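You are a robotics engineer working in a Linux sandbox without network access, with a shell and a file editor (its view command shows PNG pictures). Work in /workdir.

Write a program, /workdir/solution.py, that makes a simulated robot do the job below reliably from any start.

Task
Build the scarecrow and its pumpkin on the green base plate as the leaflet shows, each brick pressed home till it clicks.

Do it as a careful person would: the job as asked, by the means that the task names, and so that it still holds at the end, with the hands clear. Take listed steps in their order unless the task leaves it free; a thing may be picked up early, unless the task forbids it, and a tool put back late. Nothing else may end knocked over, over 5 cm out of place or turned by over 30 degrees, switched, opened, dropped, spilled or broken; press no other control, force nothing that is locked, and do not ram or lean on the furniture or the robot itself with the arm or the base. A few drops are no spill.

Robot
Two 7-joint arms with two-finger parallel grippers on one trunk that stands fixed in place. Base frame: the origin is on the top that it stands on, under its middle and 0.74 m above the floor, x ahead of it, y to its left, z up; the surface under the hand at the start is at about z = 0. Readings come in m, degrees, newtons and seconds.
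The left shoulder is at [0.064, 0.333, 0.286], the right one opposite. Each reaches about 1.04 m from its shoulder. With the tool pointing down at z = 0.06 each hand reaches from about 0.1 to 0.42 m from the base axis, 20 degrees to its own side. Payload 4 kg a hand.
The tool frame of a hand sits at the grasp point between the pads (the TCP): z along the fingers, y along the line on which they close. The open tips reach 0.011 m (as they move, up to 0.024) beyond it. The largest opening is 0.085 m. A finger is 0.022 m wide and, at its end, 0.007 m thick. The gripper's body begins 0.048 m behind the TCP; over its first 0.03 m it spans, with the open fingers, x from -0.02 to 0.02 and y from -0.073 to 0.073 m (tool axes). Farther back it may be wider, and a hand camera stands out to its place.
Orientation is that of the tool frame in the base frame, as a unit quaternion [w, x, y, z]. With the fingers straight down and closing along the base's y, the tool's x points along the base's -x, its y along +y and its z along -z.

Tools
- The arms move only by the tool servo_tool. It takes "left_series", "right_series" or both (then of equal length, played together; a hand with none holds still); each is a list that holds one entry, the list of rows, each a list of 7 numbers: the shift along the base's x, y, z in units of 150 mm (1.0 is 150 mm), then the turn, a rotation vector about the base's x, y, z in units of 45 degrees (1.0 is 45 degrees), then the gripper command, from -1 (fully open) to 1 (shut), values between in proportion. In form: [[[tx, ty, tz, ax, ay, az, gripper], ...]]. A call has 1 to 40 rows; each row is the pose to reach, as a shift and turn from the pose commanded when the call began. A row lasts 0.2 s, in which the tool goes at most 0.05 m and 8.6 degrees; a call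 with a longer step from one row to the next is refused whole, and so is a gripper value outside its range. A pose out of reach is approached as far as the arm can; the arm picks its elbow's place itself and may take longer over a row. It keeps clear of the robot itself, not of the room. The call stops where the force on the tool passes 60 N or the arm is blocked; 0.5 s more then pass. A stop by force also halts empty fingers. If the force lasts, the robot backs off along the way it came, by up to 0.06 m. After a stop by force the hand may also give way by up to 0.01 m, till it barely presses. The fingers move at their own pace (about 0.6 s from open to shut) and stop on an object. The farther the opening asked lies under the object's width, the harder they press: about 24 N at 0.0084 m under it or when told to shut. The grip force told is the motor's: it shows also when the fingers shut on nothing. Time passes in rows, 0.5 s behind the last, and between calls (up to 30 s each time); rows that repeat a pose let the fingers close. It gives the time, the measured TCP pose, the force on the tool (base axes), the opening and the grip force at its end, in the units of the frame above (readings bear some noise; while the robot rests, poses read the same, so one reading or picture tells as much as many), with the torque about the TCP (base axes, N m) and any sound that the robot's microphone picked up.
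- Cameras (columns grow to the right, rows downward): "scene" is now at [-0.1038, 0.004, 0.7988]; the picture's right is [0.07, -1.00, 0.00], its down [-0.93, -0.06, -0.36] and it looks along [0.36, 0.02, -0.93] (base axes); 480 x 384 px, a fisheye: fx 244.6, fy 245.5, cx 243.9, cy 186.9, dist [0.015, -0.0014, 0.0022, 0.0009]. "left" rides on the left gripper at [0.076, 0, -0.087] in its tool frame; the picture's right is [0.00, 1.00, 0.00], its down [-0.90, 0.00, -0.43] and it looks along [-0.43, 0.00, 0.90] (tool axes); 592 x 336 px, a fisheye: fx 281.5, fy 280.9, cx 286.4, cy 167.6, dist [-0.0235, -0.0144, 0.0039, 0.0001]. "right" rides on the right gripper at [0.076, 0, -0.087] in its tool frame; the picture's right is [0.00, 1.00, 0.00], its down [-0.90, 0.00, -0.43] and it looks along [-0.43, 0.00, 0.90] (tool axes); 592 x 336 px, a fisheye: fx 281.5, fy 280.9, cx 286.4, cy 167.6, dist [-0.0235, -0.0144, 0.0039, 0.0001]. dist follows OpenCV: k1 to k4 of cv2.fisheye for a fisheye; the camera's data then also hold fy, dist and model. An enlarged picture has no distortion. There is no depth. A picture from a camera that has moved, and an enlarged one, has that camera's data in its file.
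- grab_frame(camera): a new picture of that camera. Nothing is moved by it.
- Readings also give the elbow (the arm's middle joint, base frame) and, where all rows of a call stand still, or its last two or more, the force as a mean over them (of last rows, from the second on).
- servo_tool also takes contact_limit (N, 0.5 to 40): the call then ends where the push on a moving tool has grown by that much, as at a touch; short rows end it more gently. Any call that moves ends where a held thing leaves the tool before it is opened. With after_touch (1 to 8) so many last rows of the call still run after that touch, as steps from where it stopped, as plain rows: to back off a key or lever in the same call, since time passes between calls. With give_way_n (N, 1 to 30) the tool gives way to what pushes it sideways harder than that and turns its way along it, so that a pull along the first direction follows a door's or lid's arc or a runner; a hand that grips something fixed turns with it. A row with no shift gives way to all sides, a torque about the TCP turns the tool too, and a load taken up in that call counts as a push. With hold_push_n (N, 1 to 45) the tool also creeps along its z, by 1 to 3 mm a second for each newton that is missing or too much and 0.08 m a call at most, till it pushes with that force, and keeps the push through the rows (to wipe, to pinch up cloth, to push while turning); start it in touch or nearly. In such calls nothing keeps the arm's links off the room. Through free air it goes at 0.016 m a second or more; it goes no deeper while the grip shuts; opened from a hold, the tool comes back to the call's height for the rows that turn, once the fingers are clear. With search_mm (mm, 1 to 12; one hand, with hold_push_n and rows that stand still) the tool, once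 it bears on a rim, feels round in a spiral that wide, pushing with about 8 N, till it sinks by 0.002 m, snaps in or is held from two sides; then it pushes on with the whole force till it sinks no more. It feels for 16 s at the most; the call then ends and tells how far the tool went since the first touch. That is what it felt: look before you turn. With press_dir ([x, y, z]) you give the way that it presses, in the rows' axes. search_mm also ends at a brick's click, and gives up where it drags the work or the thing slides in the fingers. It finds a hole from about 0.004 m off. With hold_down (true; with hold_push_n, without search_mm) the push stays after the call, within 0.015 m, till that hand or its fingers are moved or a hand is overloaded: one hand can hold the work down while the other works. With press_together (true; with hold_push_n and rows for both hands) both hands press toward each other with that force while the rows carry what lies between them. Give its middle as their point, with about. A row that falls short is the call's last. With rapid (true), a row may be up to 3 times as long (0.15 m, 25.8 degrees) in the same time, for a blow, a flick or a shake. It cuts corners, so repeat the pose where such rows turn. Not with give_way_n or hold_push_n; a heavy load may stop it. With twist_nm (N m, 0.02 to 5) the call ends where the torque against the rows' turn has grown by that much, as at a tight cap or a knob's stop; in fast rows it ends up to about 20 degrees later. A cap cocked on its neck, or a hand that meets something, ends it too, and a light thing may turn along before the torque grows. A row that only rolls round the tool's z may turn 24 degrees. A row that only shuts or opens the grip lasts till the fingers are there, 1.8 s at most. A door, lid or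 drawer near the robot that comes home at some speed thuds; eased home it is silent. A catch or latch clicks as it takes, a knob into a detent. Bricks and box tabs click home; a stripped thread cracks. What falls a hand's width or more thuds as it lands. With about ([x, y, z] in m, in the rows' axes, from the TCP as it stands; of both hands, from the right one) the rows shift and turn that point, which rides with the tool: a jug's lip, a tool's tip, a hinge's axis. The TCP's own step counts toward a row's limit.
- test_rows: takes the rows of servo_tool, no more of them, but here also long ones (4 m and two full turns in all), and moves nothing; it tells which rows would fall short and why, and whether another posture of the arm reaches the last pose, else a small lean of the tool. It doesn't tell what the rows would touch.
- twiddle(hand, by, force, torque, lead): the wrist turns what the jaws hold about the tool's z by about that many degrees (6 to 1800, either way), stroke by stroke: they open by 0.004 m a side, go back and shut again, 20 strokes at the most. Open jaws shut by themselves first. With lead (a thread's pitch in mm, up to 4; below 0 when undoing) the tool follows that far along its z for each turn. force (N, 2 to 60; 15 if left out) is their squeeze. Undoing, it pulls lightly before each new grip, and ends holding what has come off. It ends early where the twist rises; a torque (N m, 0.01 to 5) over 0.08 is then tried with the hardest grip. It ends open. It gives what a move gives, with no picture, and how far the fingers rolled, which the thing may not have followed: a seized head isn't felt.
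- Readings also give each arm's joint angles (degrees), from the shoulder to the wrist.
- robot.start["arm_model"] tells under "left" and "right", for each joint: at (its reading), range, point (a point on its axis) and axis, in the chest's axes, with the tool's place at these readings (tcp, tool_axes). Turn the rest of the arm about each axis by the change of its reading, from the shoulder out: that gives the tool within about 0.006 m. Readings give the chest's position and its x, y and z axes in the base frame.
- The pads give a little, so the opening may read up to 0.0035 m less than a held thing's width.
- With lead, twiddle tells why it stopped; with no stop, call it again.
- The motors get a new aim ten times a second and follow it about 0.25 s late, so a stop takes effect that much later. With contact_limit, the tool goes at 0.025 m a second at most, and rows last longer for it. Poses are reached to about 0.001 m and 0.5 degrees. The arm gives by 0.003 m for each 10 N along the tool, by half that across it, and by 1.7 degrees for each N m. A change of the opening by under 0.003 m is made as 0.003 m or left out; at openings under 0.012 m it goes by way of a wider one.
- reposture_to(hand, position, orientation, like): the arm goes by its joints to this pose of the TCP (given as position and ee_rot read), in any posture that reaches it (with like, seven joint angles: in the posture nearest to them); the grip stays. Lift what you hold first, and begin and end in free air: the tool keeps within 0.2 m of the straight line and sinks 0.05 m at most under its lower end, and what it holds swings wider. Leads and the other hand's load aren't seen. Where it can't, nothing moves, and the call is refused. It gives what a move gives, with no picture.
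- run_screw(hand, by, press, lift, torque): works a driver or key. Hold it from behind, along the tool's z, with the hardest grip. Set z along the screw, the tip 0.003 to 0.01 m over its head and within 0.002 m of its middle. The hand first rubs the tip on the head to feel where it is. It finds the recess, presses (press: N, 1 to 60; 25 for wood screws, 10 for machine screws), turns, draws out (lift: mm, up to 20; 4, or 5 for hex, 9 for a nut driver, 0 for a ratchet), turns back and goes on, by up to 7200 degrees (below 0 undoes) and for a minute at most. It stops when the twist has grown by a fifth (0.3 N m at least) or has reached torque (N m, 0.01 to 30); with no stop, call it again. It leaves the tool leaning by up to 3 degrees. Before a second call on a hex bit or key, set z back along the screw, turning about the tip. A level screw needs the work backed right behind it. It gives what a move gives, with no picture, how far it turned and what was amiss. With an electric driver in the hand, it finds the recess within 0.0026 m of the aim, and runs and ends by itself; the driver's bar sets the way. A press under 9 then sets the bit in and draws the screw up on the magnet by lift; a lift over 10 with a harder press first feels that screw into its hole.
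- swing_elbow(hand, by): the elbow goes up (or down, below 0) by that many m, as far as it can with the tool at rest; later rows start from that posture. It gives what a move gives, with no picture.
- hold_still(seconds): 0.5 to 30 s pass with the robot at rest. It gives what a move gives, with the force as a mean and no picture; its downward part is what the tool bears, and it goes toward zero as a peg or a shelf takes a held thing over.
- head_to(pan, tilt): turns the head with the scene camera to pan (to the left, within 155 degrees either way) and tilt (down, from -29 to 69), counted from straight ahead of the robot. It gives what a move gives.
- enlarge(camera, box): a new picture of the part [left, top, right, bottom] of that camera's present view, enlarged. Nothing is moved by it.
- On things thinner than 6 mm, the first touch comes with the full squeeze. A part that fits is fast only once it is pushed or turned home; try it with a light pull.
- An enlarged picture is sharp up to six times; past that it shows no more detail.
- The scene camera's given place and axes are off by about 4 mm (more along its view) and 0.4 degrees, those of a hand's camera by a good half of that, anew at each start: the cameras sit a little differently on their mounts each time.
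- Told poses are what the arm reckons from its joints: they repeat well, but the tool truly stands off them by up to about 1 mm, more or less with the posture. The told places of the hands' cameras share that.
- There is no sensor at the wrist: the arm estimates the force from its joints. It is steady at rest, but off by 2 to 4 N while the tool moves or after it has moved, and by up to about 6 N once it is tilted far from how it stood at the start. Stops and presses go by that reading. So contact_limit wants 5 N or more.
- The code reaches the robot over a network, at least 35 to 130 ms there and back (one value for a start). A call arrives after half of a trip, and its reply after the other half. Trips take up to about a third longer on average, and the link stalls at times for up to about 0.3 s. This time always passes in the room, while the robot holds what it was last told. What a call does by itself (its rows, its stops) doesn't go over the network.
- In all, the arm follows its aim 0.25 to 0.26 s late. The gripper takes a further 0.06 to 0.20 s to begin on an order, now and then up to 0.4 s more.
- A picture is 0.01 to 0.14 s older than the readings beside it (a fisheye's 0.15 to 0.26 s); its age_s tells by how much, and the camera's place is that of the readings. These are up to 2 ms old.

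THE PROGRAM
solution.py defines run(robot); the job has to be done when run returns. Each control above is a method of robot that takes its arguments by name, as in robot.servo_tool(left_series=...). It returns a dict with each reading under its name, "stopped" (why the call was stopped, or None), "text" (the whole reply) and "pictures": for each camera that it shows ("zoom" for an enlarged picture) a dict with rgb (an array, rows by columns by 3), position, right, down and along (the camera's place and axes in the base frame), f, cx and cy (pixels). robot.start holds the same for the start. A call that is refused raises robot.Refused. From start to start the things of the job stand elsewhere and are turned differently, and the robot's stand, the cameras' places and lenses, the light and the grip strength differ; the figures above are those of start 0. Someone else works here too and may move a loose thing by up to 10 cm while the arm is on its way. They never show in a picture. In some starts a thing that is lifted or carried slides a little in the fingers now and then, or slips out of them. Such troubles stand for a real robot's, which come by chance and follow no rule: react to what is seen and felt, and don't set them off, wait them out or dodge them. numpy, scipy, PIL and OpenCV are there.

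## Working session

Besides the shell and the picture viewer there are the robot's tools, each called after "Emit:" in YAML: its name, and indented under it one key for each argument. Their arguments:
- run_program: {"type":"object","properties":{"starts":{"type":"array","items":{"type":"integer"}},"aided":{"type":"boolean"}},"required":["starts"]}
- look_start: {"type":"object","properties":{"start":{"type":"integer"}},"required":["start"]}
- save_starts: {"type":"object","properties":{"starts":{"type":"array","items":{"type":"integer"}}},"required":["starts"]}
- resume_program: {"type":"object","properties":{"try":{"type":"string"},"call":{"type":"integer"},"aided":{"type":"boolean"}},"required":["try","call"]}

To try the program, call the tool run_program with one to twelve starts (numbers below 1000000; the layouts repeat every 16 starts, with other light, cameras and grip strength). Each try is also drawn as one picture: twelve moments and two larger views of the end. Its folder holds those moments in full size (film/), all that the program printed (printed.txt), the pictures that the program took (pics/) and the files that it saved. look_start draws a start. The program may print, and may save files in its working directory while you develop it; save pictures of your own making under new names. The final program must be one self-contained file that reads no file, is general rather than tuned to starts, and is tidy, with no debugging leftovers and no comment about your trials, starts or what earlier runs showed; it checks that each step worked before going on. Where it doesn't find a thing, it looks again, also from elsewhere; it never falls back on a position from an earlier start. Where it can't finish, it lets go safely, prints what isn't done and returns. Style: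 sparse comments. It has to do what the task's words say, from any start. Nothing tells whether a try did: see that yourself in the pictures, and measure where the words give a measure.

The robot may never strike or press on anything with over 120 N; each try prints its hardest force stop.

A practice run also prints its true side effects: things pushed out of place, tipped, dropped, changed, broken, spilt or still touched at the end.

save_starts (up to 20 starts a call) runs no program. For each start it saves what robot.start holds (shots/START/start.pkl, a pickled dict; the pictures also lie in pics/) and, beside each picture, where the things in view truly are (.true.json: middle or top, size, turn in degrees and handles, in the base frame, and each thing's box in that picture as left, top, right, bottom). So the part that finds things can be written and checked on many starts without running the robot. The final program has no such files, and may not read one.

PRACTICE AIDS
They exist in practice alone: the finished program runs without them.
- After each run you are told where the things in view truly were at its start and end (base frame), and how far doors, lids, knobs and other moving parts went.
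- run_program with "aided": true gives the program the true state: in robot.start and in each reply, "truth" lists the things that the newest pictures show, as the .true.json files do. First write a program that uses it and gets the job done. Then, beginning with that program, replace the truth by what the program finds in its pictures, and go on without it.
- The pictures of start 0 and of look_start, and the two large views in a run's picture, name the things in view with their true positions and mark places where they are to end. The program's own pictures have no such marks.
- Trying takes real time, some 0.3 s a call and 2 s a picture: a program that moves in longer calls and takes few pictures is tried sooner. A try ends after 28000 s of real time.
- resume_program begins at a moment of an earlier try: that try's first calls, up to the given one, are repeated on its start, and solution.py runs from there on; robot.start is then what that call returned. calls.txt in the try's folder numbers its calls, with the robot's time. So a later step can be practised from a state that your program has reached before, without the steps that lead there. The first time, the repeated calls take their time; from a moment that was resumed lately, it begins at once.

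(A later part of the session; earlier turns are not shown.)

View /workdir/runs/034_start16/film.png

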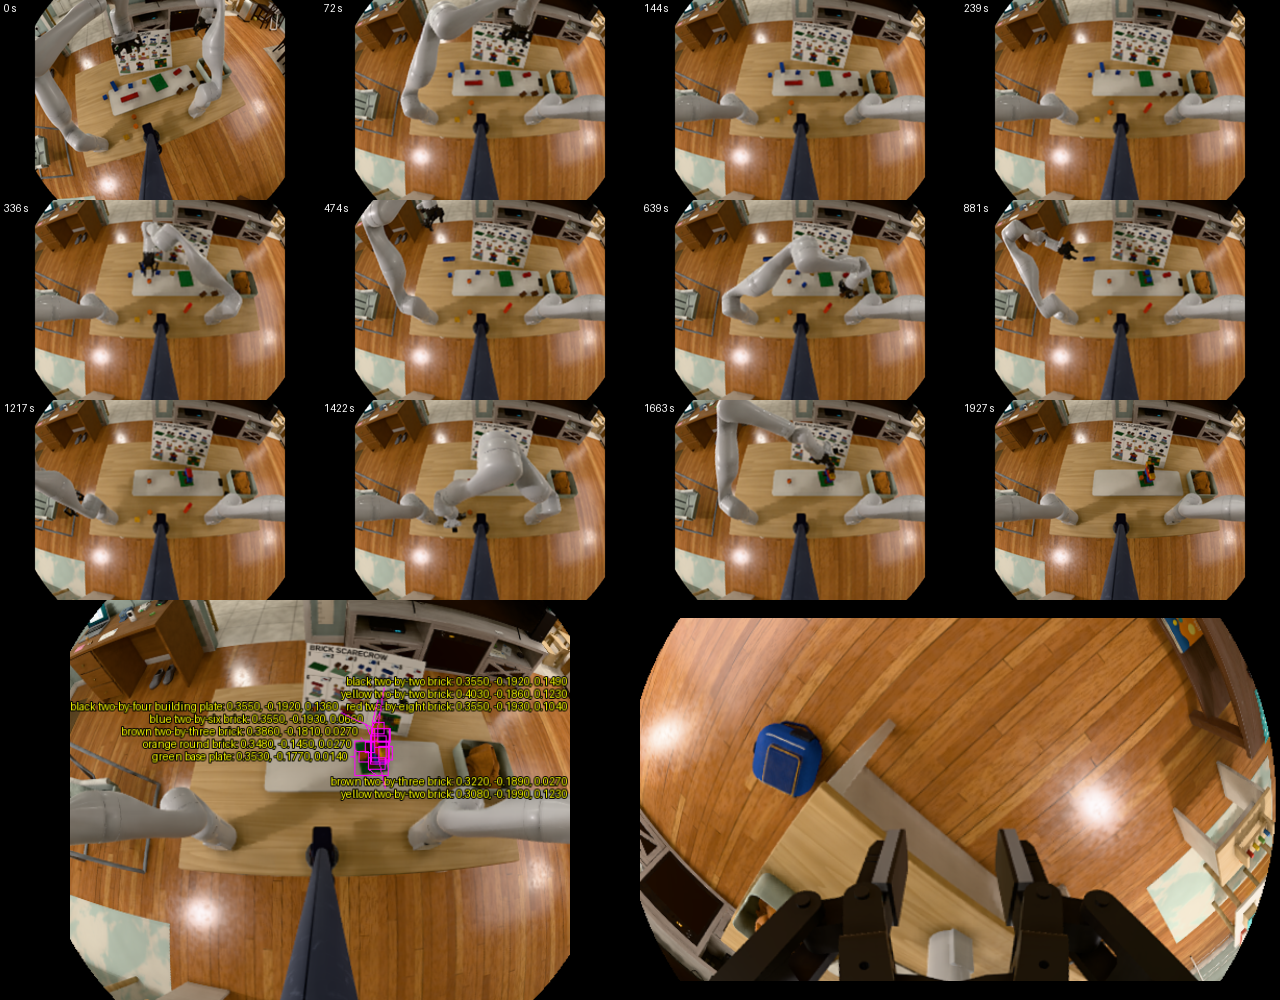

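```bash
cd /workdir && cat src/50_planning.py
```

```text
# ---------------------------------------------------------------- choosing grasps

LOOKING_DISTANCE = 0.075
RELEASE_GAP = 0.004
SEATING_TILTS = (0, -10, 10, -18, 18, -25, 25, -32, 32)
CARRYING_TILTS = (0, -12, 12, -24, 24, -34, 34, -44, 44)
AWKWARD_TILTS, SKEWS = range(-56, 57, 7), (0, -15, 15, -30, 30)
AXES = np.vstack([np.eye(3), -np.eye(3)])


def upward(kind, frame):
    """The direction in the brick that points up."""
    up = AXES[(AXES @ frame[2, :3]).argmax()]
    return unit(frame[2, :3] * [1, 1, 0]) if kind.cylinder and not up[2] else up


def standing(up):
    """An attitude in which a given direction in the brick points up."""
    side = unit(np.cross(up, np.eye(3)[np.abs(up).argmin()]))
    return pose(matrix=np.array([side, np.cross(up, side), up]))


def next_ups(kind, up):
    """The directions in a fallen brick to bring up next, each a quarter turn that the fingers can span."""
    sideways = [turn(Z, a)[:3, 0] for a in range(0, 360, 45 if kind.cylinder else 90)]
    if up[2]:
        spanned = [new for new in sideways if extent(kind.body, np.cross(up, new)) < 0.033]
        return [new for new in spanned if extent(kind.body, new) < 0.02] or spanned
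    return [Z] if extent(kind.body, np.cross(up, Z)) < 0.033 else [X, -X]


def extent(solid, direction):
    if solid.cylinder:
        return np.hypot(*direction[:2]) * solid.half[0] + abs(direction[2]) * solid.half[2]
    return np.abs(direction) @ solid.half


class Grasp:
    """The tool's pose in the brick's frame, and the fingers' opening on the way there.

    The entry is that pose before the fingers shut; where it differs, they turn the brick square.
    """

    def __init__(self, tool, width, opening, cost, entry=None):
        self.tool, self.width, self.opening, self.cost = tool, width, opening, cost
        self.entry = tool if entry is None else entry


def grasps(kind, frame, tilts, skews=(0,)):
    up = upward(kind, frame)
    box = kind.body if up[2] > 0 else kind.hull
    if not kind.cylinder:
        closings = [axis for axis in AXES if not axis @ up]
    elif up[2]:
        closings, skews = [turn(Z, a)[:3, 0] for a in range(0, 360, 15)], (0,)
    else:
        closings = [np.cross(up, Z), np.cross(Z, up), Z, -Z]
    height = 2 * extent(box, up)
    depths = {height - 0.0012: 0} if height < 0.012 else {min(height - 0.006, 0.024): 0, min(height - 0.0105, 0.018): 0.6}
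    for closing in closings:
        width, along = 2 * extent(box, closing), np.cross(up, closing)
        spare = extent(box, along) - 0.01
        offsets = [0.0] + [s * d for d in (0.006, 0.016, 0.032, 0.048) if d < spare and not kind.cylinder for s in (1, -1)]
        for tilt, skew, offset, depth, space in itertools.product(tilts, skews, offsets, depths, (0.008, 0.0035)):
            matrix = np.c_[along, closing, -up] @ turn(Y, tilt)[:3, :3]
            slope = abs(np.sin(np.radians(tilt)))
            opening = width / np.cos(np.radians(skew)) + 0.022 * np.tan(np.radians(abs(skew))) + 2 * space
            if opening > FULL_OPENING or depth - 0.011 * slope < 0.001:
                continue
            tip = box.frame[:3, 3] + along * (offset + 0.007 * matrix[:, 2] @ along)
            tip = tip + up * (height / 2 - depth + 0.011 * slope)
            cost = abs(tilt) * (0.15 if height < 0.012 else 0.04) + 120 * abs(offset) + depths[depth]
            cost += 20 * max(width - 0.032, 0) + (0.5 if space < 0.005 else 0) + 0.08 * abs(skew)
            tool = pose(tip - matrix[:, 2] * tip_reach(width), matrix)
            yield Grasp(tool, width, opening, cost, pose(tip) @ turn(up, skew) @ pose(-tip) @ tool)


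def turning_grasps(kind, up, new):
    """Slanting grasps with which the hand clears the table both before and after a quarter turn."""
    width = 2 * extent(kind.hull, np.cross(up, new))
    for sign, tilt, space in itertools.product((1, -1), (45, 35, 55), (0.008, 0.0035)):
        closing, cos, sin = sign * np.cross(up, new), np.cos(np.radians(tilt)), np.sin(np.radians(tilt))
        along, tip = -up * cos - new * sin, kind.hull.frame[:3, 3]
        for way, slope in ((up, sin), (new, cos)):
            half = extent(kind.hull, way)
            tip = tip + way * max(half - 0.02, 0.011 * slope + 0.002 - half)
        tool = pose(tip - along * tip_reach(width), np.c_[np.cross(closing, along), closing, along])
        yield Grasp(tool, width, width + 2 * space, 0.5 if space < 0.005 else 0)


def cargo_skin(kind, grasp):
    return np.vstack([hand_skin(grasp.width), apply(inverse(grasp.tool), kind.skin)])


def lifted(tool):
    return shift(z=0.025) @ tool @ shift(z=-0.025)


class Goal:
    """Where a brick is to go; with no step it is only put down."""

    def __init__(self, frame, step=None, cost=0.0):
        self.frame, self.step, self.cost = frame, step, cost


class Plan:
    def __init__(self, arm, brick, grasp, goal, cost):
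        self.arm, self.brick, self.grasp, self.goal, self.cost = arm, brick, grasp, goal, cost
        self.tool = brick.frame @ grasp.entry
        self.approach = self.tool @ shift(z=-LOOKING_DISTANCE)


class Planner:
    def __init__(self, world, arms):
        self.world, self.arms = world, arms
        self.barred = []
        self.worst_direct = 3.5

    def above(self, goal, kind, held):
        """The tool's pose from which a held brick goes straight down to its goal."""
        rise = 0.045
        if goal.step:
            rise = max(rise, self.world.top() + 0.025 + kind.height - goal.frame[2, 3])
        return shift(z=rise) @ goal.frame @ inverse(held)

    def strain(self, arm, tool):
        """A cost for working near the ends of the arm's reach."""
        stretch = arm.chain.stretch(tool)
        if not 0.25 < stretch < 0.726 or any(a is arm and gap(tool, t)[0] < 0.03 and gap(tool, t)[1] < 12 for a, t in self.barred):
            return np.inf
        return 12 * max(stretch - 0.64, 0) + 12 * max(0.3 - stretch, 0)

    def arrival(self, arm, target, opening, solids):
        """The joints with which the empty hand gets to a pose, or None."""
        if gap(arm.aim, target)[0] < 0.05 and gap(arm.aim, target)[1] < 20:
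            start, joints = arm.aim, arm.joints
        else:
            start, joints = arm.chain.perch(target)
        route = next(arm.chain.routes(joints, start, target, hand_skin(opening), solids), None)
        return route and route[1]

    def delivery(self, arm, joints, start, kind, grasp, goal, solids):
        """Whether a held brick can be brought to its goal."""
        tool, above = goal.frame @ grasp.tool, self.above(goal, kind, inverse(grasp.tool))
        routes = arm.chain.routes(joints, start, above, cargo_skin(kind, grasp), solids)
        return any(arm.chain.track(end, straight(above, shift(z=-0.008) @ tool)) for _, end in itertools.islice(routes, 3))

    def best_goal(self, arm, joints, start, kind, grasp, goals, solids):
        options = []
        for goal in goals:
            tool = goal.frame @ grasp.tool
            options.append((goal.cost + self.strain(arm, tool) + 0.003 * gap(tool, start)[1], goal, tool))
        tries = 0
        for cost, goal, tool in sorted(options, key=lambda option: option[0]):
            if np.isinf(cost) or tries == 3:
                break
            opening = grasp.width + 2 * RELEASE_GAP
            if all(hand_room(shift(z=z) @ tool, opening, solids) > 0.0005 for z in (0, 0.02, 0.05, 0.09)):
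                tries += 1
                if self.delivery(arm, joints, start, kind, grasp, goal, solids):
                    return cost, goal
        return np.inf, None

    def plan(self, brick, arms, choice, goals, limit=np.inf, margin=0.007):
        """The cheapest way to pick a brick with one of a choice of grasps and bring it to a goal, or None."""
        things, ground = self.world.things(brick), self.world.ground()
        options = []
        for grasp, arm in itertools.product(choice, arms):
            tool = brick.frame @ grasp.entry
            slant = 180 - lean(tool @ CAMERA_MOUNT)
            cost = grasp.cost + self.strain(arm, tool) + (0.4 if arm.parked else 0) + 0.025 * max(slant - 48, 0)
            if gap(arm.aim, tool)[0] < 0.13:
                cost += min(0.02 * gap(arm.aim, tool)[1], 0.7)
            options.append((cost, arm, grasp, tool))
        best, tries = None, 0
        for cost, arm, grasp, tool in sorted(options, key=lambda option: option[0]):
            if cost >= limit or tries == 60:
                break
            room = np.inf
            for back in (0, 0.012, 0.03):
                if room >= 0.0005:
                    room = min(room, hand_room(tool @ shift(z=-back), grasp.opening, things, margin))
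            cost += 400 * max(0.005 - room, 0) + 600 * max(0.0025 - room, 0)
            if room < 0.0005 or cost >= limit or any(hand_room(tool, opening, ground, margin) < 0.0003
                                                     for opening in (grasp.width + 0.006, grasp.opening)):
                continue
            ends = [goal for goal in goals if np.isfinite(self.strain(arm, goal.frame @ grasp.tool))
                    and hand_room(goal.frame @ grasp.tool, grasp.width + 2 * RELEASE_GAP, ground + things) > 0.0005]
            if not ends:
                continue
            tries += 1
            approach = tool @ shift(z=-LOOKING_DISTANCE)
            joints = self.arrival(arm, approach, grasp.opening, self.world.solids())
            result = joints is not None and arm.chain.track(joints, straight(approach, tool) + straight(tool, lifted(tool)))
            if result:
                more, goal = self.best_goal(arm, result[0], lifted(tool), brick.kind, grasp, ends, ground + things)
                if cost + more < limit:
                    limit = cost + more
                    best = Plan(arm, brick, grasp, goal, limit)
                    limit -= 0.15
        return best

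    def seats(self, step):
        return [Goal(self.world.plate @ step.seat @ turn(Z, angle), step) for angle in step.kind.turns]

    def resting_places(self, kind, arms):
        """A few free points near the plate that are well in reach and away from tall things."""
        world = self.world
        tall = world.trunk + world.furniture()

        def merit(spot):
            point, room = spot
            reach = min(abs(arm.chain.polar(point)[0] - 0.45) for arm in arms)
            distance = apart(point, world.plate[:3, 3])
            nearest = min(solid.distance(point + 0.07 * Z) for solid in tall)
            return (20 * room - 6 * max(reach - 0.1, 0) - 2 * distance - 12 * max(0.17 - distance, 0)
                    - 12 * max(0.16 - nearest, 0) - 0.8 * (point[2] == 0))

        chosen = []
        for point, _ in sorted(world.free_spots(kind), key=merit, reverse=True):
            if len(chosen) < 6 and all(apart(point, other) > 0.07 for other in chosen):
                chosen.append(point)
        return chosen

    def turning_cost(self, kind, frame, solids):
        """Roughly what the next quarter turn of a fallen brick will cost; nothing for an upright one."""
        up = upward(kind, frame)
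        if up[2] == 1:
            return 0
        options = [(self.strain(arm, frame @ grasp.tool), arm, grasp) for new in next_ups(kind, up)
                   for grasp in turning_grasps(kind, up, new) if not grasp.cost for arm in self.arms]
        roomy = ((cost, arm, frame @ grasp.tool, grasp.opening) for cost, arm, grasp in sorted(options, key=lambda o: o[0])
                 if np.isfinite(cost) and hand_room(frame @ grasp.tool, grasp.opening, solids) > 0.003)
        for k, (cost, arm, tool, opening) in enumerate(itertools.islice(roomy, 4)):
            if self.arrival(arm, tool, opening, solids) is not None:
                inward = unit((arm.chain.shoulder - tool[:3, 3]) * [1, 1, 0])
                return cost + max(inward @ tool[:3, 2], 0) + 0.3 * k
        return np.inf

    def put_downs(self, brick, up, arms):
        goals, solids = [], self.world.solids(brick)
        for k, point in enumerate(self.resting_places(brick.kind, arms)):
            for yaw in range(0, 360, 45):
                frame = resting(brick.kind, turn(Z, yaw) @ standing(up), point, point[2])
                goals.append(Goal(frame, cost=0.15 * k + self.turning_cost(brick.kind, frame, solids)))
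        return [goal for goal in goals if np.isfinite(goal.cost)]

    def toward(self, step, brick, arms):
        """The next move that gets a brick nearer to its seat: straight there, turned over or to a better place."""
        if upward(brick.kind, brick.frame)[2] < 1:
            return self.turn_over(brick, arms) or self.aside(brick, arms)
        choice = grasps(brick.kind, brick.frame, SEATING_TILTS)
        return self.plan(brick, arms, choice, self.seats(step), self.worst_direct) or self.aside(brick, arms)

    def aside(self, brick, arms):
        """A move to a free place, if need be with an awkward grasp and little room."""
        kind, frame = brick.kind, brick.frame
        goals = self.put_downs(brick, upward(kind, frame), arms)
        return (self.plan(brick, arms, grasps(kind, frame, CARRYING_TILTS), goals)
                or self.plan(brick, arms, grasps(kind, frame, AWKWARD_TILTS, SKEWS), goals, margin=0.001))

    def turn_over(self, brick, arms):
        up, best = upward(brick.kind, brick.frame), None
        for new in next_ups(brick.kind, up):
            choice, goals = turning_grasps(brick.kind, up, new), self.put_downs(brick, new, arms)
            best = self.plan(brick, arms, choice, goals, best.cost if best else np.inf) or best
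        return best

    def pressing_poses(self, arm, point):
        """Poses of the shut hand with its tips on a point, the most upright first."""
        solids, facing = self.world.solids(), split_turn(DOWN, arm.aim)[1]
        for tilt, yaw in itertools.product(SEATING_TILTS, (0, 90, -90, 180)):
            tips = pose(point) @ turn(Z, facing + yaw) @ DOWN @ turn(Y, tilt)
            tool = tips @ shift(0.011 * np.sign(tilt), 0, -tip_reach(0))
            if np.isfinite(self.strain(arm, tool)) and hand_room(shift(z=0.008) @ tool, 0, solids) > 0.002:
                yield tool

    def choose_facing(self, arms):
        """The plate looks the same both ways round: take the way in which the pumpkin is easiest to set."""
        world, step = self.world, STEPS[-1]
        loose, world.loose, world.built = world.loose, [], STEPS[:-1]
        options = []
        for plate in (world.plate, world.plate @ turn(Z, 180)):
            world.plate = plate
            point = self.resting_places(step.kind, arms)[0]
            stand_in = Brick(step.kind, resting(step.kind, np.eye(4), point, point[2]))
            plan = self.plan(stand_in, arms, grasps(step.kind, stand_in.frame, SEATING_TILTS), self.seats(step))
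            options.append((plan.cost if plan else np.inf, plate))
        world.plate, world.loose, world.built = min(options, key=lambda option: option[0])[1], loose, []
        note('facing', [round(o[0], 1) for o in options])  #D

    def boxed_in(self, brick, arms):
        """Whether the scarecrow, once it has grown, will be in the way of picking this brick."""
        world = self.world
        if apart(brick.middle, world.plate[:3, 3]) > 0.2:
            return False
        built, loose = world.built, world.loose
        last = max(k for k, step in enumerate(STEPS) if step.kind is brick.kind)
        world.built, world.loose = STEPS[:last], [brick]
        plan = self.toward(STEPS[last], brick, arms)
        world.built, world.loose = built, loose
        return plan is None or plan.cost > 2.4

    def viewpoints(self, arm, point, distance, lowest, unlike=None):
        """Tool poses from which the hand's camera sees a point, the easiest first."""
        solids = self.world.solids()
        walls = self.world.trunk + self.world.furniture()
        options = []
        for yaw, tilt in itertools.product(range(0, 360, 30), (0, -20, 20, -40, 35)):
            attitude = turn(Z, yaw) @ DOWN @ turn(Y, tilt)
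            tool = pose(point - apply(attitude @ CAMERA_MOUNT, distance * Z)) @ attitude
            roll = wrap(yaw + 180 - arm.chain.polar(tool[:3, 3])[1])
            if tool[2, 3] > lowest and (unlike is None or gap(tool, unlike)[1] > 110):
                options.append((self.strain(arm, tool) + 0.03 * abs(tilt) + 0.006 * abs(abs(roll) - 60), tool))
        for cost, tool in sorted(options, key=lambda option: option[0]):
            eye = apply(tool, CAMERA_MOUNT[:3, 3])
            if np.isfinite(cost) and hand_room(tool, FULL_OPENING, solids) > 0.015 \
                    and hidden(disc(point, 0.03), eye, walls).mean() < 0.3 \
                    and self.arrival(arm, tool, FULL_OPENING, solids) is not None:
                yield tool
```

```bash
cd /workdir && cat src/60_crew.py
```

```text
# ---------------------------------------------------------------- getting about and looking round

PARKING_AZIMUTH = 135
FREE = (0.006, 0.006, 0.006, 5, 5, 5)
LEVEL = (0.006, 0.006, 0.0005, 0.05, 0.05, 5)


def fit_twice(view, shape, guess, reach=0.003, slack=FREE):
    return Fit(view, shape, Fit(view, shape, guess, slack, reach).frame, slack, 0.0008)


class Crew:
    """The two arms and the three cameras, and what they know of the table."""

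    def __init__(self, robot):
        self.robot = robot
        self.ear = Ear()
        self.arms = [Arm(robot, name, self.ear) for name in ("left", "right")]
        self.head, self.head_frame = Lens(robot, "scene"), None
        self.world = World([arm.chain.shoulder for arm in self.arms])
        self.planner = Planner(self.world, self.arms)
        self.stale = True

    def move(self, arm, target, skin=None):
        skin = hand_skin(arm.opening) if skin is None else skin
        routes = arm.chain.routes(arm.joints, arm.aim, target, skin, self.world.solids())
        for path, _ in itertools.islice(routes, 5):
            if arm.can_follow(path):
                return arm.go(path + path[-1:])
        raise NoWay(f"no way for the {arm.name} arm")

    def rise(self, arm):
        if arm.aim[2, 3] < SAFE_HEIGHT - 0.005:
            target = arm.chain.raised(arm.aim, SAFE_HEIGHT, straighten=True)
            try:
                self.move(arm, target)
            except NoWay:
                back = arm.aim @ shift(z=-0.05)
                arm.follow(straight(arm.aim, back) + straight(back, target))

    def swing(self, arm, tool, splits=2):
        """Takes a raised arm by its joints to the perch over a tool pose, if need be in parts."""
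        target, joints = arm.chain.perch(tool)
        try:
            arm.reposture(target, joints)
        except self.robot.Refused:
            if not splits:
                raise NoWay(f"the {arm.name} arm cannot swing round") from None
            halfway = np.mean([arm.chain.polar(frame[:3, 3])[1] for frame in (arm.aim, target)])
            self.swing(arm, arm.chain.toward(halfway), splits - 1)
            self.swing(arm, tool, splits - 1)

    def park(self, arm):
        if not arm.parked:
            self.rise(arm)
            self.swing(arm, arm.chain.toward(PARKING_AZIMUTH * np.sign(arm.chain.shoulder[1])))
            arm.parked = True

    def bring(self, arm, target, directly=False):
        """Takes an empty hand to a pose, with the other arm out of the way."""
        for other in self.arms:
            if other is not arm:
                self.park(other)
        if directly or gap(arm.aim, target)[0] < 0.05 and gap(arm.aim, target)[1] < 20:
            with contextlib.suppress(NoWay):
                return self.move(arm, target)
        self.rise(arm)
        self.swing(arm, target)
        try:
            self.move(arm, target)
        except NoWay:
            self.planner.barred.append((arm, target))
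            raise

    def bring_to_view(self, arm, point, distance, lowest=0.08, unlike=None):
        arm.opening = FULL_OPENING
        for tool in itertools.islice(self.planner.viewpoints(arm, point, distance, lowest, unlike), 4):
            with contextlib.suppress(NoWay):
                self.bring(arm, tool)
                return
        raise NoWay(f"the {arm.name} hand finds no place to look from")

    def learn_white(self, lens, view):
        world = self.world
        points = apply(world.board, np.mgrid[-0.31:0.31:0.01, -0.09:0.09:0.01, BOARD_SIZE[2]:1].reshape(3, -1).T)
        points = points[view.shows(points) & ~hidden(points, view.eye, [s.grown(0.008) for s in world.things()])]
        if len(points) > 20:
            colours = view.colours(points)
            lens.white = view.white = np.median(colours[colours.sum(1) >= np.percentile(colours.sum(1), 40)], 0)

    def fit_structure(self, arm, view, radius):
        """The plate with what is built on it, where it was or else within a radius; None if it is not seen."""
        world = self.world
        shape, guess = world.structure(), world.plate

        def fitted(frame):
            if arm.calibrated and world.plate_is_level() and world.off_board(frame[:3, 3]) < -0.05:
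                first = Fit(view, shape, level(frame, PLATE_TOP), LEVEL, 0.003)
                return Fit(view, shape, level(first.frame, PLATE_TOP), LEVEL, 0.0012)
            return fit_twice(view, shape, frame)

        fits = [fitted(guess)]
        for height in (0, -0.006, 0.006):
            if any(fit.agreement > 0.55 for fit in fits):
                break
            plate = locate(view, BASE, guess[:3, 3], radius, lambda point: BOARD_SIZE[2] + height)
            if plate:
                frame = BASE.nearest_twin(plate.frame, guess)
                fits += [fitted(frame @ turn(Z, t)) for t in ((0, 180) if world.built else (0,))]
        best = max(fits, key=lambda fit: fit.agreement)
        if len(fits) > 1 or best.agreement < .5: note("structure", len(fits), best.outline, best.detail, best.shown)  #D
        return best if best.agreement > 0.42 else None

    def look_at_structure(self, arm, unlike=None):
        """Looks at the plate from above with an empty hand."""
        world = self.world
        height = world.top() - world.plate[2, 3]
        self.bring_to_view(arm, world.plate[:3, 3] + 0.6 * height * Z, 0.2 + 0.45 * height, world.top() + 0.045, unlike)
        view = arm.look(np.vstack([s.grown(0.012).corners() for s in [BASE.hull.placed(world.plate)] + world.tower()]))
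        if arm.lens.white is None:
            view.white = self.head.white
            self.learn_white(arm.lens, view)
        fit = self.fit_structure(arm, view, 0.04)
        if fit is None:
            raise Missing("the plate is not where it was")
        return fit

    def calibrate(self, arm):
        """Finds how a hand's camera sits on its mount, from two looks at the plate."""
        world = self.world
        first = self.look_at_structure(arm)
        second = self.look_at_structure(arm, unlike=arm.aim)
        seen = [(fit.view.frame, inverse(fit.view.frame) @ fit.frame) for fit in (first, second)]
        flat = world.plate_is_level()

        def plate_at(x):
            return shift(*x[6:8], PLATE_TOP + x[8]) @ turn(Z, x[9])

        def errors(x):
            weights = np.array([4e-4, 4e-4, 4e-4, 0.004, 0.004, 0.003]) * (1 if flat else [1, 1, 1, 20, 20, 1])
            misses = [difference(camera @ moved(np.eye(4), x[:6]) @ plate, plate_at(x)) / weights for camera, plate in seen]
            return np.r_[np.ravel(misses), x[:3] / [0.003, 0.003, 0.005], x[3:6] / 0.005, x[8] / (1e-4 if flat else 0.003)]

        start = np.r_[np.zeros(6), first.frame[:2, 3], 0, heading(first.frame)]
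        result = least_squares(errors, start, x_scale=[1e-3] * 9 + [0.1])
        note("calibration", arm.name, result.x[:3] * 1e3, np.degrees(result.x[3:6]), "worst", np.abs(result.fun).max(), first.agreement, second.agreement, arm.lens.white)  #D
        if np.abs(result.fun).max() > 6:
            world.plate = level(second.frame, world.plate[2, 3])
            raise Trouble("the two looks at the plate disagree")
        arm.lens.correction = moved(np.eye(4), result.x[:6])
        offset = (plate_at(result.x) - world.plate)[:3, 3] * [1, 1, 0]
        if not any(other.calibrated for other in self.arms) and np.linalg.norm(offset) < 0.02:
            world.nudge(offset)
            self.head.correction = inverse(self.head_frame) @ pose(offset) @ self.head_frame
        world.plate, arm.calibrated = plate_at(result.x), True

    def head_view(self, points):
        view = self.head.picture(self.head_frame, points)[0]
        arms = self.world.trunk[len(MAST):] + [solid for arm in self.arms for solid in arm.body()]
        view.screens = [solid.grown(0.009) for solid in MAST] + [solid.grown(-0.25 * solid.half.min()) for solid in arms]
        return view

    def survey(self):
        """Parks the arms and goes over the whole table with the head camera."""
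        world = self.world
        for arm in self.arms:
            self.park(arm)
        if self.head_frame is None:
            self.robot.head_to(pan=0, tilt=68.5)
            self.head_frame = camera_frame(self.robot.grab_frame(camera="scene")["pictures"]["scene"])
        self.find_furniture()
        centres = np.array([(x, y, 0.0) for x in (0.2, 0.62) for y in (-0.57, -0.19, 0.19, 0.57)])
        tiles = [self.head_view(disc(centre, 0.27)) for centre in centres]
        for tile in tiles:
            tile.screens += [s.grown(0.003) for s in world.furniture()]
        self.find_plate(tiles)
        found = []
        for centre, tile in zip(centres, tiles):
            tile.screens += [s.grown(0.004) for s in world.tower()]
            found += bricks_in(tile, world.floor,
                               lambda p: apart(centre, p) < apart(centres, p).min() + 0.02 and self.in_reach(p), 0.6)
        out_of_sight = [b for b in world.loose if hidden(b.solid.corners(), tiles[0].eye, tiles[0].screens).mean() > 0.3]
        world.loose = []
        self.merge([self.levelled(brick) for brick in found] + out_of_sight)
        self.stale = False
        note_stock(world)  #D

    def in_reach(self, point):
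        return point[0] > -0.03 and self.world.off_board(point) < 0.27

    def find_furniture(self):
        """Finds the board, the leaflet and the bin, each first in a wide view and then in a close one."""
        world = self.world
        wide = self.head_view(disc((0.3, 0, 0), 1.0))
        links = np.vstack([np.linspace(*arm.chain.forward(arm.joints)[1][[1, 3]], 30) for arm in self.arms])
        grey = np.median(wide.colours(links[wide.contains(wide.project(links))]), 0)

        def find(probes, period, allowed):
            rough = find_pale(wide, paleness(wide, grey), probes, period, allowed)[0]
            view = self.head_view(apply(rough, probes(0.07).reshape(-1, 3)))
            view.screens = wide.screens
            frame, score = find_pale(view, paleness(view, grey), probes, period, lambda p: apart(p, rough[:3, 3]) < 0.07)
            note(probes.__name__[:-7], rough[:2, 3] * 1e3, frame[:2, 3] * 1e3, heading(frame), score, view.f)  #D
            return frame if score > 0.25 else None, view

        board, view = find(board_probes, 180, lambda places: np.abs(places[:, 1]) < 0.6)
        if board is not None:
            world.board = board
        if world.board is None:
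            raise Missing("the board is not in sight")
        self.learn_white(self.head, view)
        for name, probes, period, solids in (("leaflet", leaflet_probes, 360, LEAFLET), ("bin", bin_probes, 90, BIN)):
            frame = find(probes, period, lambda places: np.abs(world.off_board(places) - 0.22) < 0.15)[0]
            if frame is not None:
                setattr(world, name, frame)
                wide.screens = wide.screens + [solid.placed(frame) for solid in solids]

    def find_plate(self, tiles):
        world, seen = self.world, []
        for tile in tiles:
            for point in coloured_spots(tile, "green")[:1]:
                if self.in_reach(point) and tile.contains(tile.project(disc(point, 0.04))).all():
                    plate = locate(tile, BASE, point, BASE.radius, lambda p: BOARD_SIZE[2])
                    if plate:
                        seen.append((plate.merit, plate.frame, tile))
        if not seen:
            raise Missing("the plate is not in sight")
        _, frame, tile = max(seen, key=lambda entry: entry[0])
        frame = level(frame, PLATE_TOP)
        if world.plate is not None:
            frame = BASE.nearest_twin(frame, world.plate)
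            if world.built and gap(frame, world.plate)[1] > 10:
                frame = max(frame, frame @ turn(Z, 180), key=lambda f: Fit(tile, world.structure(), f, [0.003] * 3 + [2] * 3).outline)
        if world.plate is None or gap(frame, world.plate)[0] > 0.008 or gap(frame, world.plate)[1] > 3:
            world.plate = frame

    def levelled(self, brick):
        """From afar, tilts are trusted only at the board's edge."""
        edge = self.world.off_board(brick.solid.corners())
        if lean(brick.frame) < 25 and (edge.min() > 0.003 or edge.max() < 0):
            attitude = turn(Z, heading(brick.frame))
            brick.frame = resting(brick.kind, attitude, brick.middle, self.world.floor(brick.middle))
        return brick

    def merge(self, bricks):
        """Adds bricks to those known; of two in one place the one that was seen better stays."""
        kept = []
        for brick in sorted(bricks + self.world.loose, key=lambda b: -b.merit):
            if all(min(brick.solid.distance(b.middle), b.solid.distance(brick.middle)) > 0.004 for b in kept):
                kept.append(brick)
        self.world.loose = kept

    def take_stock(self, arm, point, radius):
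        """Takes a picture with a hand's camera and brings the bricks within a radius of a point up to date."""
        world = self.world
        view = arm.look(np.vstack([disc(point + z * Z, radius) for z in (-0.01, 0.02)]))
        view.screens += world.trunk + [s.grown(0.002) for s in world.tower() + world.furniture()]
        found = bricks_in(view, world.floor, lambda p: apart(p, point) < radius, 0.8)
        followed = [refine(view, b.kind, b.frame, 0.004) for b in world.loose if apart(b.middle, point) < radius]
        found = [b for b in found if b.merit > 0.45]
        found += [Brick(b.kind, b.frame, b.merit + 0.08) for b in followed if b.merit > 0.62]
        for brick in found:
            if view.shows(brick.solid.corners()).mean() > 0.7 or apart(brick.middle, point) < 0.02 and brick.merit > 0.6:
                brick.merit += 1
        world.loose = [b for b in world.loose if not view.shows(b.solid.grown(0.005).corners()).all()
                       or apart(b.middle, point) > radius - 0.015]
        for brick in world.loose:
            brick.merit = min(brick.merit, 0.99)
        self.merge(found)
        return [brick for brick in found if brick in world.loose]

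    def look_on_structure(self, arm, kind):
        """Looks for a brick that has come to lie on what is built."""
        world = self.world
        fit = self.look_at_structure(arm)
        world.plate, view, tower = fit.frame, fit.view, world.tower()
        view.screens += [solid for step, solid in zip(world.built, tower) if step.kind is kind]
        seen = []
        for support, frame in [(BASE, world.plate)] + [(step.kind, world.plate @ step.seat) for step in world.built]:
            floor = frame[2, 3] + STUD_HEIGHT
            brick = locate(view, kind, apply(frame, 0.012 * Z), support.radius, lambda point: floor)
            if brick and brick.merit > 0.55 and all(solid.distance(brick.middle) > 0.001 for solid in tower):
                seen.append(brick)
        note("on structure", [(b.middle.round(3), round(b.merit, 2)) for b in seen])  #D
        self.merge(sorted(seen, key=lambda brick: brick.merit)[-1:])

    def blind_spots(self):
        """Points on the table that the head camera cannot see, nearest to the board first."""
        world = self.world
        grid = np.mgrid[0.02:0.95:0.02, -0.8:0.8:0.02, 0.012:1].reshape(3, -1).T
        solids = world.trunk + world.furniture() + world.tower()
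        screens = solids + [s for arm in self.arms if arm.parked for s in arm.body()]
        free = np.min([s.distance(grid) for s in solids], 0) > 0.015
        points = grid[free & hidden(grid, self.head_frame[:3, 3], screens) & (world.off_board(grid) < 0.2)]
        return points[np.argsort(world.off_board(points))]

    def arms_for(self, point):
        return sorted(self.arms, key=lambda a: abs(a.chain.polar(point)[0] - 0.4) - 0.1 * a.calibrated + 0.1 * a.parked)

    def arm_at(self, point):
        """The arm that is at work, or else the one that is best placed for a point."""
        arm = min(self.arms_for(point), key=lambda a: a.parked)
        self.ready(arm)
        return arm

    def look_round(self, point, again=False):
        for arm in self.arms_for(point):
            with contextlib.suppress(NoWay):
                self.ready(arm)
                self.bring_to_view(arm, point, 0.3, unlike=arm.aim if again else None)
                found = self.take_stock(arm, point, 0.15)
                note("search", point * 1e3, [b.kind.name for b in found])  #D
                return

    def search(self, kind):
        """Looks with the hands' cameras, first where the head camera sees badly, until a brick of a kind shows."""
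        world = self.world
        for arm in self.arms:
            self.park(arm)
        doubtful = [b.middle for b in world.loose if b.kind.colour == kind.colour and b.merit < 0.62]
        everywhere = np.mgrid[0.0:0.95:0.05, -0.8:0.8:0.05, 0.012:1].reshape(3, -1).T
        everywhere = everywhere[np.argsort(world.off_board(everywhere))]
        points = np.vstack(doubtful + [self.blind_spots(), everywhere[world.off_board(everywhere) < 0.27]])
        while not world.of_kind(kind):
            if not len(points):
                raise Stuck(f"no {kind.name} is to be found")
            point = points[apart(points, points[0]) < 0.12][:60].mean(0)
            points = points[1:][apart(points[1:], point) > 0.1]
            self.look_round(point)

    def ready(self, arm):
        if not arm.calibrated:
            self.calibrate(arm)
```

```bash
cd /workdir && cat src/70_job.py src/80_run.py
```

```text
# ---------------------------------------------------------------- handling bricks

LIGHT_PRESS, GRIP_PRESS, TOP_PRESS = 17, 25, 42  # N
STUD_FORCE = 3.6  # N that it may take at most to push a brick over one stud
ENTERED, HALF_IN, SEATED = 0.0035, 0.0023, 0.0015  # heights over the seat
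DABS = [(0, 0)] * 3 + [0.0006 * turn(Z, angle)[:2, 0] for angle in (0, 180, 60, 240, 120, 300)]


def pressing_force(step):
    """Less for the bricks that overhang."""
    return TOP_PRESS if abs(step.seat[0, 3]) < 0.04 else GRIP_PRESS


class Load:
    """A brick in a hand; held is its pose in the tool's frame."""

    def __init__(self, plan):
        self.arm, self.kind, self.grasp, self.goal = plan.arm, plan.brick.kind, plan.grasp, plan.goal
        self.held, self.setbacks = inverse(plan.grasp.tool), 0

    def is_held(self):
        return abs(self.arm.width - self.grasp.width) < 0.005

    def check(self):
        if not self.is_held():
            raise Trouble(f"the {self.kind.name} is not between the fingers")

    def skin(self):
        return np.vstack([hand_skin(self.grasp.width), apply(self.held, self.kind.skin)])

    def fit(self, view):
        """Finds the brick in a picture from its hand, also if it has slid."""
        guess, tips = view.tool @ self.held, view.tool @ shift(z=0.015)
        slides = itertools.product((0, -0.004, 0.004, -0.008, 0.008), (0, 0.004, -0.004, 0.008), (0, -8, 8, -18, 18))
        fits = []
        for x, z, pitch in sorted(slides, key=lambda s: abs(s[0]) + abs(s[1]) + 0.0004 * abs(s[2])):
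            slid = tips @ shift(x, 0, z) @ turn(Y, pitch) @ inverse(tips) @ guess
            fits.append(fit_twice(view, self.kind.shape, slid, 0.002))
            if fits[-1].agreement > 0.5:
                break
        best = max(fits, key=lambda fit: fit.agreement)
        note_held(self, view, best, len(fits))  #D
        self.held = inverse(view.tool) @ best.frame
        return best.frame


class Handler(Crew):
    load, unpressed = None, False

    def look_closely(self, plan, replan):
        """Goes over a brick and plans anew from a close look, till the hand is where the plan begins."""
        arm, kind = plan.arm, plan.brick.kind
        for _ in range(4):
            arm.opening = max(plan.grasp.opening, 0.06)
            self.bring(arm, plan.approach)
            point = plan.brick.middle
            for radius in (kind.radius + 0.035, 0.17):
                found = [brick for brick in self.take_stock(arm, point, radius) if brick.kind is kind]
                if found:
                    break
            else:
                self.world.forget(plan.brick)
                raise (Missing if plan.brick.merit > 0.6 else Trouble)(f"the {kind.name} is not where it was")
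            brick = min(found, key=lambda b: apart(b.middle, point))
            note("  seen", (brick.middle - point) * 1e3, "z", brick.solid.corners()[:, 2].min() * 1e3, "lean", lean(brick.frame), "merit", brick.merit)  #D
            plan = replan(brick, [arm])
            if plan is None:
                raise Trouble(f"the {arm.name} hand cannot take the {kind.name}")
            note_plan(plan)  #D
            distance, angle = gap(plan.approach, arm.aim)
            if distance < 0.025 and angle < 15 and brick.merit > 1:
                return plan
        self.bring(arm, plan.approach)
        return plan

    def pick(self, plan):
        arm, name = plan.arm, plan.brick.kind.name
        arm.opening = plan.grasp.opening
        near = plan.tool @ shift(z=-0.028)
        path = straight(arm.aim, plan.approach) + straight(plan.approach, near)
        self.planner.barred.append((arm, plan.tool))
        if not arm.can_follow(path + [plan.tool]):
            raise NoWay(f"the {arm.name} hand does not get to the {name}")
        arm.go(path)
        if arm.feel_toward(plan.tool) > 0.002:
            arm.follow(straight(arm.aim, plan.approach))
            raise Trouble(f"the fingers met something at the {name}")
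        arm.grip(0)
        load = Load(plan)
        if not load.is_held():
            arm.grip(plan.grasp.opening)
            arm.follow(straight(arm.aim, plan.approach))
            self.take_stock(arm, plan.brick.middle, 0.17)
            raise Trouble(f"the fingers missed the {name}")
        self.load = load
        self.planner.barred.clear()
        self.world.forget(plan.brick)
        arm.go(straight(arm.aim, lifted(plan.tool), 0.02))
        load.check()

    def release(self):
        load, self.load = self.load, None
        load.arm.grip(min(load.grasp.width + 2 * RELEASE_GAP, FULL_OPENING))

    def sight(self, seat, touching=False):
        """One picture of the held brick over the structure. Returns the tool's pose with the brick seated."""
        world, load = self.world, self.load
        arm, kind = load.arm, load.kind
        load.check()
        brick = kind.hull.placed(arm.tool @ load.held)
        below = kind.hull.placed(world.plate @ seat).grown(0.016)
        view = arm.look(np.vstack([brick.grown(0.006).corners(), below.corners(), disc(world.plate[:3, 3], 0.05)]))
        view.screens.append(kind.hull.placed(load.fit(view)).grown(0.0005))
        structure = self.fit_structure(arm, view, 0.06)
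        if structure:
            note_sight(world, load, seat, view, structure)  #D
            world.plate = structure.frame
        elif not touching:
            raise Missing("the plate is not where it was")
        return moved(arm.tool, difference(world.plate @ seat @ inverse(load.held), view.tool))

    def hover(self, goal, seat):
        """Brings the held brick to just over its seat, looking on the way."""
        load, arm = self.load, self.load.arm
        self.move(arm, self.planner.above(goal, load.kind, load.held), load.skin())
        seated = self.sight(seat)
        if apart(seated[:3, 3], arm.aim[:3, 3]) > 0.012 or gap(seated, arm.aim)[1] > 25:
            raise Trouble(f"the {load.kind.name} is too far from its seat")
        for height in (0.045, 0.012):
            rise = arm.aim[2, 3] - seated[2, 3]
            if rise > height + 0.02:
                across = straight(arm.aim, shift(z=rise) @ seated)
                down = straight(across[-1], shift(z=height) @ seated, 0.015)
                arm.go(across + down + down[-1:])
                seated = self.sight(seat)
        arm.settle(shift(z=0.007) @ seated)
        return seated

    def engage(self, step, seat, seated):
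        """Sets the brick down and presses, anew till it slips onto the studs. Returns its height over the seat."""
        load, arm = self.load, self.load.arm
        count, force = len(self.world.built) + 1, GRIP_PRESS
        for offset in DABS:
            arm.dab(shift(*offset, 0.0015) @ seated, 0.0055)
            load.check()
            note("  dab", difference(arm.tool, seated)[:3] * 1e3, arm.force[2])  #D
            arm.press(LIGHT_PRESS, seated[2, 3] - 0.002, count)
            arm.press(force, arm.tool[2, 3] - 0.0012, count)
            arm.dwell(count)
            held, seated = load.held, self.sight(seat, touching=True)
            height = arm.tool[2, 3] - seated[2, 3]
            if self.ear.home >= count or height < (HALF_IN if force > STUD_FORCE * step.studs else ENTERED):
                break
            if height > 0.007:
                arm.back_off(0.03)
                raise Trouble(f"something is under the {load.kind.name}")
            if gap(held, load.held)[0] > 0.001:
                force = LIGHT_PRESS
            # It stands on the studs: their known height tells how far the picture erred along the line of sight.
            ray = arm.tool[:3, :3] @ (load.held[:3, 3] - CAMERA_MOUNT[:3, 3])
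            seated = pose(ray / ray[2] * np.clip(height - STUD_HEIGHT, -0.0007, 0.0007)) @ seated
            arm.unload()
        return height

    def set_brick(self, goal):
        world, load = self.world, self.load
        arm, seat = load.arm, inverse(world.plate) @ goal.frame
        seated = self.hover(goal, seat)
        self.ear.home = min(self.ear.home, len(world.built))
        height = self.engage(goal.step, seat, seated)
        arm.unload()
        self.release()
        if self.ear.home > len(world.built) and height < SEATED:
            world.built.append(goal.step)
        else:
            world.loose.append(Brick(load.kind, shift(z=height) @ world.plate @ seat))
            self.unpressed = True
        top = self.planner.above(goal, load.kind, load.held)
        arm.go(straight(arm.aim, shift(z=top[2, 3] - arm.aim[2, 3]) @ arm.aim))

    def press_on(self, arm, frame, force, count):
        """Presses with the shut fingers till so many bricks are home. Returns how high over a seat they came to rest."""
        arm.grip(0)
        for tool in itertools.islice(self.planner.pressing_poses(arm, apply(frame, STUD_HEIGHT * Z)), 6):
            with contextlib.suppress(NoWay):
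                self.bring(arm, shift(z=0.028) @ tool, directly=not arm.parked)
                break
        else:
            raise NoWay(f"the {arm.name} hand does not get over the brick")
        arm.settle(shift(z=0.0055) @ tool)
        arm.press(force, tool[2, 3] - 0.007, count)
        arm.dwell(count)
        height = arm.tool[2, 3] - tool[2, 3]
        note("  felt", height * 1e3)  #D
        arm.back_off(0.035)
        return height

    def press_home(self, step, brick):
        """Presses on a brick that stands loose on its seat, till it clicks or is felt to be quite down."""
        world, arm = self.world, self.arm_at(brick.middle)
        count = len(world.built) + 1
        self.ear.home, self.unpressed = min(self.ear.home, count - 1), False
        for more in (0, 6):
            for spot in step.spots:
                height = self.press_on(arm, world.plate @ step.seat @ spot, pressing_force(step) + more, count)
                if self.ear.home >= count or not -0.004 < height < HALF_IN:
                    break
            if self.ear.home >= count:
                break
            before, world.plate = world.plate, self.look_at_structure(arm).frame
            if height < -0.004 or gap(before, world.plate)[0] > 0.004:
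                world.forget(brick)
                return self.find_dropped(arm, step.kind, (world.plate @ step.seat)[:3, 3])
            if height > HALF_IN:
                raise Trouble(f"the {step.name} does not go down")
        else:
            print(f"The {step.name} was pressed quite down, but no click was heard.")
            self.ear.home += 1
        world.forget(brick)
        world.built.append(step)

    def put_down(self, goal):
        load, arm = self.load, self.load.arm
        self.move(arm, self.planner.above(goal, load.kind, load.held), load.skin())
        load.check()
        load.fit(arm.look(load.kind.hull.placed(arm.tool @ load.held).grown(0.015).corners()))
        tool = goal.frame @ inverse(load.held)
        arm.go(straight(arm.aim, shift(z=0.012) @ tool))
        self.lower_and_let_go(shift(z=-0.001) @ tool)

    def lower_and_let_go(self, tool):
        load, arm = self.load, self.load.arm
        arm.feel_toward(tool)
        load.check()
        self.world.loose.append(Brick(load.kind, arm.tool @ load.held))
        self.release()
        arm.go(straight(arm.aim, lifted(arm.aim), 0.02))

    def deliver(self, goal):
        self.load.goal = goal
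        if goal.step:
            self.set_brick(goal)
        else:
            self.put_down(goal)

    def find_dropped(self, arm, kind, point):
        """Looks for a brick round the point over which it left the fingers."""
        world = self.world
        known, below = len(world.of_kind(kind)), point * [1, 1, 0] + 0.015 * Z
        looks = [lambda: self.look_round(below), lambda: self.look_round(below, again=True)]
        if world.off_plate(point) < 0.1:
            looks.insert(0 if world.off_plate(point) < 0.01 else 1, lambda: self.look_on_structure(arm, kind))
        self.stale = self.unpressed = True
        self.rise(arm)
        for look in looks:
            look()
            if len(world.of_kind(kind)) > known:
                self.stale = False
                return

    def find_plate_again(self, arm):
        """Looks for the plate from higher up with the hand that holds a brick."""
        world, load = self.world, self.load
        self.move(arm, arm.chain.raised(arm.aim, max(arm.aim[2, 3], world.top() + 0.15)), load.skin())
        view = arm.look(disc(world.plate[:3, 3], 0.2))
        view.screens.append(load.kind.hull.placed(view.tool @ load.held).grown(0.001))
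        fit = self.fit_structure(arm, view, 0.13)
        if fit is None:
            load.setbacks += 2
        else:
            world.plate, self.stale = fit.frame, False


# ---------------------------------------------------------------- the job

class Job(Handler):
    def carry_out(self, plan, replan):
        note_plan(plan)  #D
        if not plan.arm.calibrated:
            return self.calibrate(plan.arm)
        plan = self.look_closely(plan, replan)
        self.pick(plan)
        self.deliver(plan.goal)
        if not plan.goal.step:
            self.planner.worst_direct = np.inf

    def move_aside(self, bricks):
        """Moves the first of some bricks that can be taken to a free place. Returns whether there was one."""
        for brick in bricks:
            plan = self.planner.aside(brick, self.arms)
            if plan:
                self.carry_out(plan, self.planner.aside)
                return True
        return False

    def place_load(self):
        """Finds a new way for a brick that is still in the hand."""
        load, arm, planner = self.load, self.load.arm, self.planner
        load.setbacks += 1
        brick, step = Brick(load.kind, arm.tool @ load.held), load.goal.step
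        grasp = Grasp(inverse(load.held), load.grasp.width, load.grasp.opening, 0)
        choices = [planner.seats(step)] if step and load.setbacks < 3 else []
        if load.setbacks < 6:
            choices += [planner.put_downs(brick, upward(load.kind, frame), [arm]) for frame in (load.goal.frame, brick.frame)]
        for goals in choices:
            goal = planner.best_goal(arm, arm.joints, arm.aim, load.kind, grasp, goals, self.world.solids())[1]
            if goal:
                return self.deliver(goal)
        self.lower_and_let_go(shift(z=-brick.solid.corners()[:, 2].min()) @ arm.aim)

    def recover(self):
        """Empties the hands and brings what is known of the table up to date."""
        if self.load and self.load.is_held():
            if self.stale and self.load.setbacks < 2:
                self.find_plate_again(self.load.arm)
            self.place_load()
        elif self.load:
            arm, kind = self.load.arm, self.load.kind
            self.release()
            self.find_dropped(arm, kind, arm.tool[:3, 3])
        if self.stale:
            self.survey()
        if self.ear.home < len(self.world.built):
            self.mend()

    def mend(self):
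        """Puts things right after a joint was heard to come apart: notes what has come off and presses the rest."""
        world = self.world
        arm = self.arm_at(world.plate[:3, 3])
        fit = self.look_at_structure(arm)
        world.plate, view = fit.frame, fit.view
        for step in world.uncovered():
            points = apply(world.plate @ step.seat, step.kind.studs * [0.3, 0.3, 0])
            points = points[view.shows(points) & ~hidden(points + 0.005 * Z, view.eye, world.tower())]
            note("  there?", step.name, likeness(view.colours(points), view.white, step.kind.colour) if len(points) else None)  #D
            if len(points) and likeness(view.colours(points), view.white, step.kind.colour).max() < 0.1:
                world.built.remove(step)
                raise Missing(f"the {step.name} has come off")
        count = len(world.built)
        for step in world.uncovered():
            for spot in step.spots:
                with contextlib.suppress(NoWay):
                    if self.ear.home < count:
                        self.press_on(arm, world.plate @ step.seat @ spot, pressing_force(step), count)
        if self.ear.home < count:
            print("A joint popped and did not click again when it was pressed.")
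            self.ear.home = count

    def advance(self, step):
        """Makes one move toward the next step of the leaflet."""
        world, planner = self.world, self.planner
        if not world.of_kind(step.kind):
            self.search(step.kind)
        seat = world.plate @ step.seat
        for brick in world.of_kind(step.kind):
            distance, angle = gap(step.kind.nearest_twin(brick.frame, seat), shift(z=0.003) @ seat)
            if distance < 0.0045 and angle < 4 and self.unpressed:
                return self.press_home(step, brick)
        if self.move_aside([brick for brick in world.strays() if brick.kind is not step.kind]):
            return
        bricks = [brick for brick in world.strays() if brick.kind is step.kind] or world.of_kind(step.kind)
        replan = functools.partial(planner.toward, step)
        plans = [plan for plan in (replan(brick, self.arms) for brick in bricks) if plan]
        best = min(plans, key=lambda p: p.cost + (0 if p.goal.step else 3) - 4 * min(p.brick.merit, 0.6), default=None)
        if best is None:
            self.clear_round(bricks[0].solid, bricks[0])
        elif best.goal.step or np.isfinite(planner.worst_direct) or lean(best.brick.frame) > 45:
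            self.carry_out(best, replan)
        elif not self.move_aside([b for b in world.loose if b is not best.brick and world.off_plate(b.middle) < 0.06]):
            self.carry_out(best, replan)

    def clear_round(self, solid, brick):
        """Makes room round a brick that cannot be taken as it lies."""
        if self.planner.barred:
            return self.planner.barred.clear()
        others = sorted((b for b in self.world.loose if b is not brick), key=lambda b: solid.distance(b.middle))
        if not self.move_aside([b for b in others if solid.distance(b.middle) < 0.08]):
            self.world.forget(brick)
            raise Missing(f"the {brick.kind.name} cannot be taken")

    def make_room(self):
        """Moves a brick away that the scarecrow would box in. Returns whether there is none left."""
        return not self.move_aside(brick for brick in self.world.loose if self.planner.boxed_in(brick, self.arms))

    def persist(self, action, tries):
        """Repeats an action, putting right what goes wrong, till it returns that it is done."""
        for _ in range(tries):
            try:
                self.recover()
                if action():
                    return True
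            except (Trouble, self.robot.Refused) as trouble:
                note("!!", trouble)  #D
                self.stale |= isinstance(trouble, Missing)
        return False

    def build(self, step):
        """Makes a move toward a step, or toward an earlier one that has come off. Returns whether it is built."""
        if step not in self.world.built:
            self.advance(self.world.next_step())
        return step in self.world.built

    def work(self):
        if not self.persist(lambda: self.planner.choose_facing(self.arms) or True, 3):
            raise Stuck("the board and the plate are not to be found")
        for _ in range(2 * len(STEPS)):
            self.persist(lambda: True, 6)
            step = self.world.next_step()
            if step is None:
                return
            if step.kind is HIPS:
                self.persist(self.make_room, 5)
            self.planner.worst_direct = 3.5
            if not self.persist(functools.partial(self.build, step), 20):
                raise Stuck(f"the {step.name} could not be set")
        raise Stuck("bricks keep coming off")

    def clear_hands(self):
        for _ in range(6):
            with contextlib.suppress(Trouble, self.robot.Refused):
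                if self.load and self.load.is_held():
                    self.load.setbacks = max(self.load.setbacks, 3)
                    self.place_load()
                for arm in self.arms:
                    self.park(arm)
                return


def run(robot):
    robot = spy(robot)  #D
    job = Job(robot)
    try:
        job.work()
    except Stuck as reason:
        left = ", ".join(step.name for step in STEPS if step not in job.world.built)
        print(f"Not finished: {reason}. Still to be set: {left}.")
    job.clear_hands()
```

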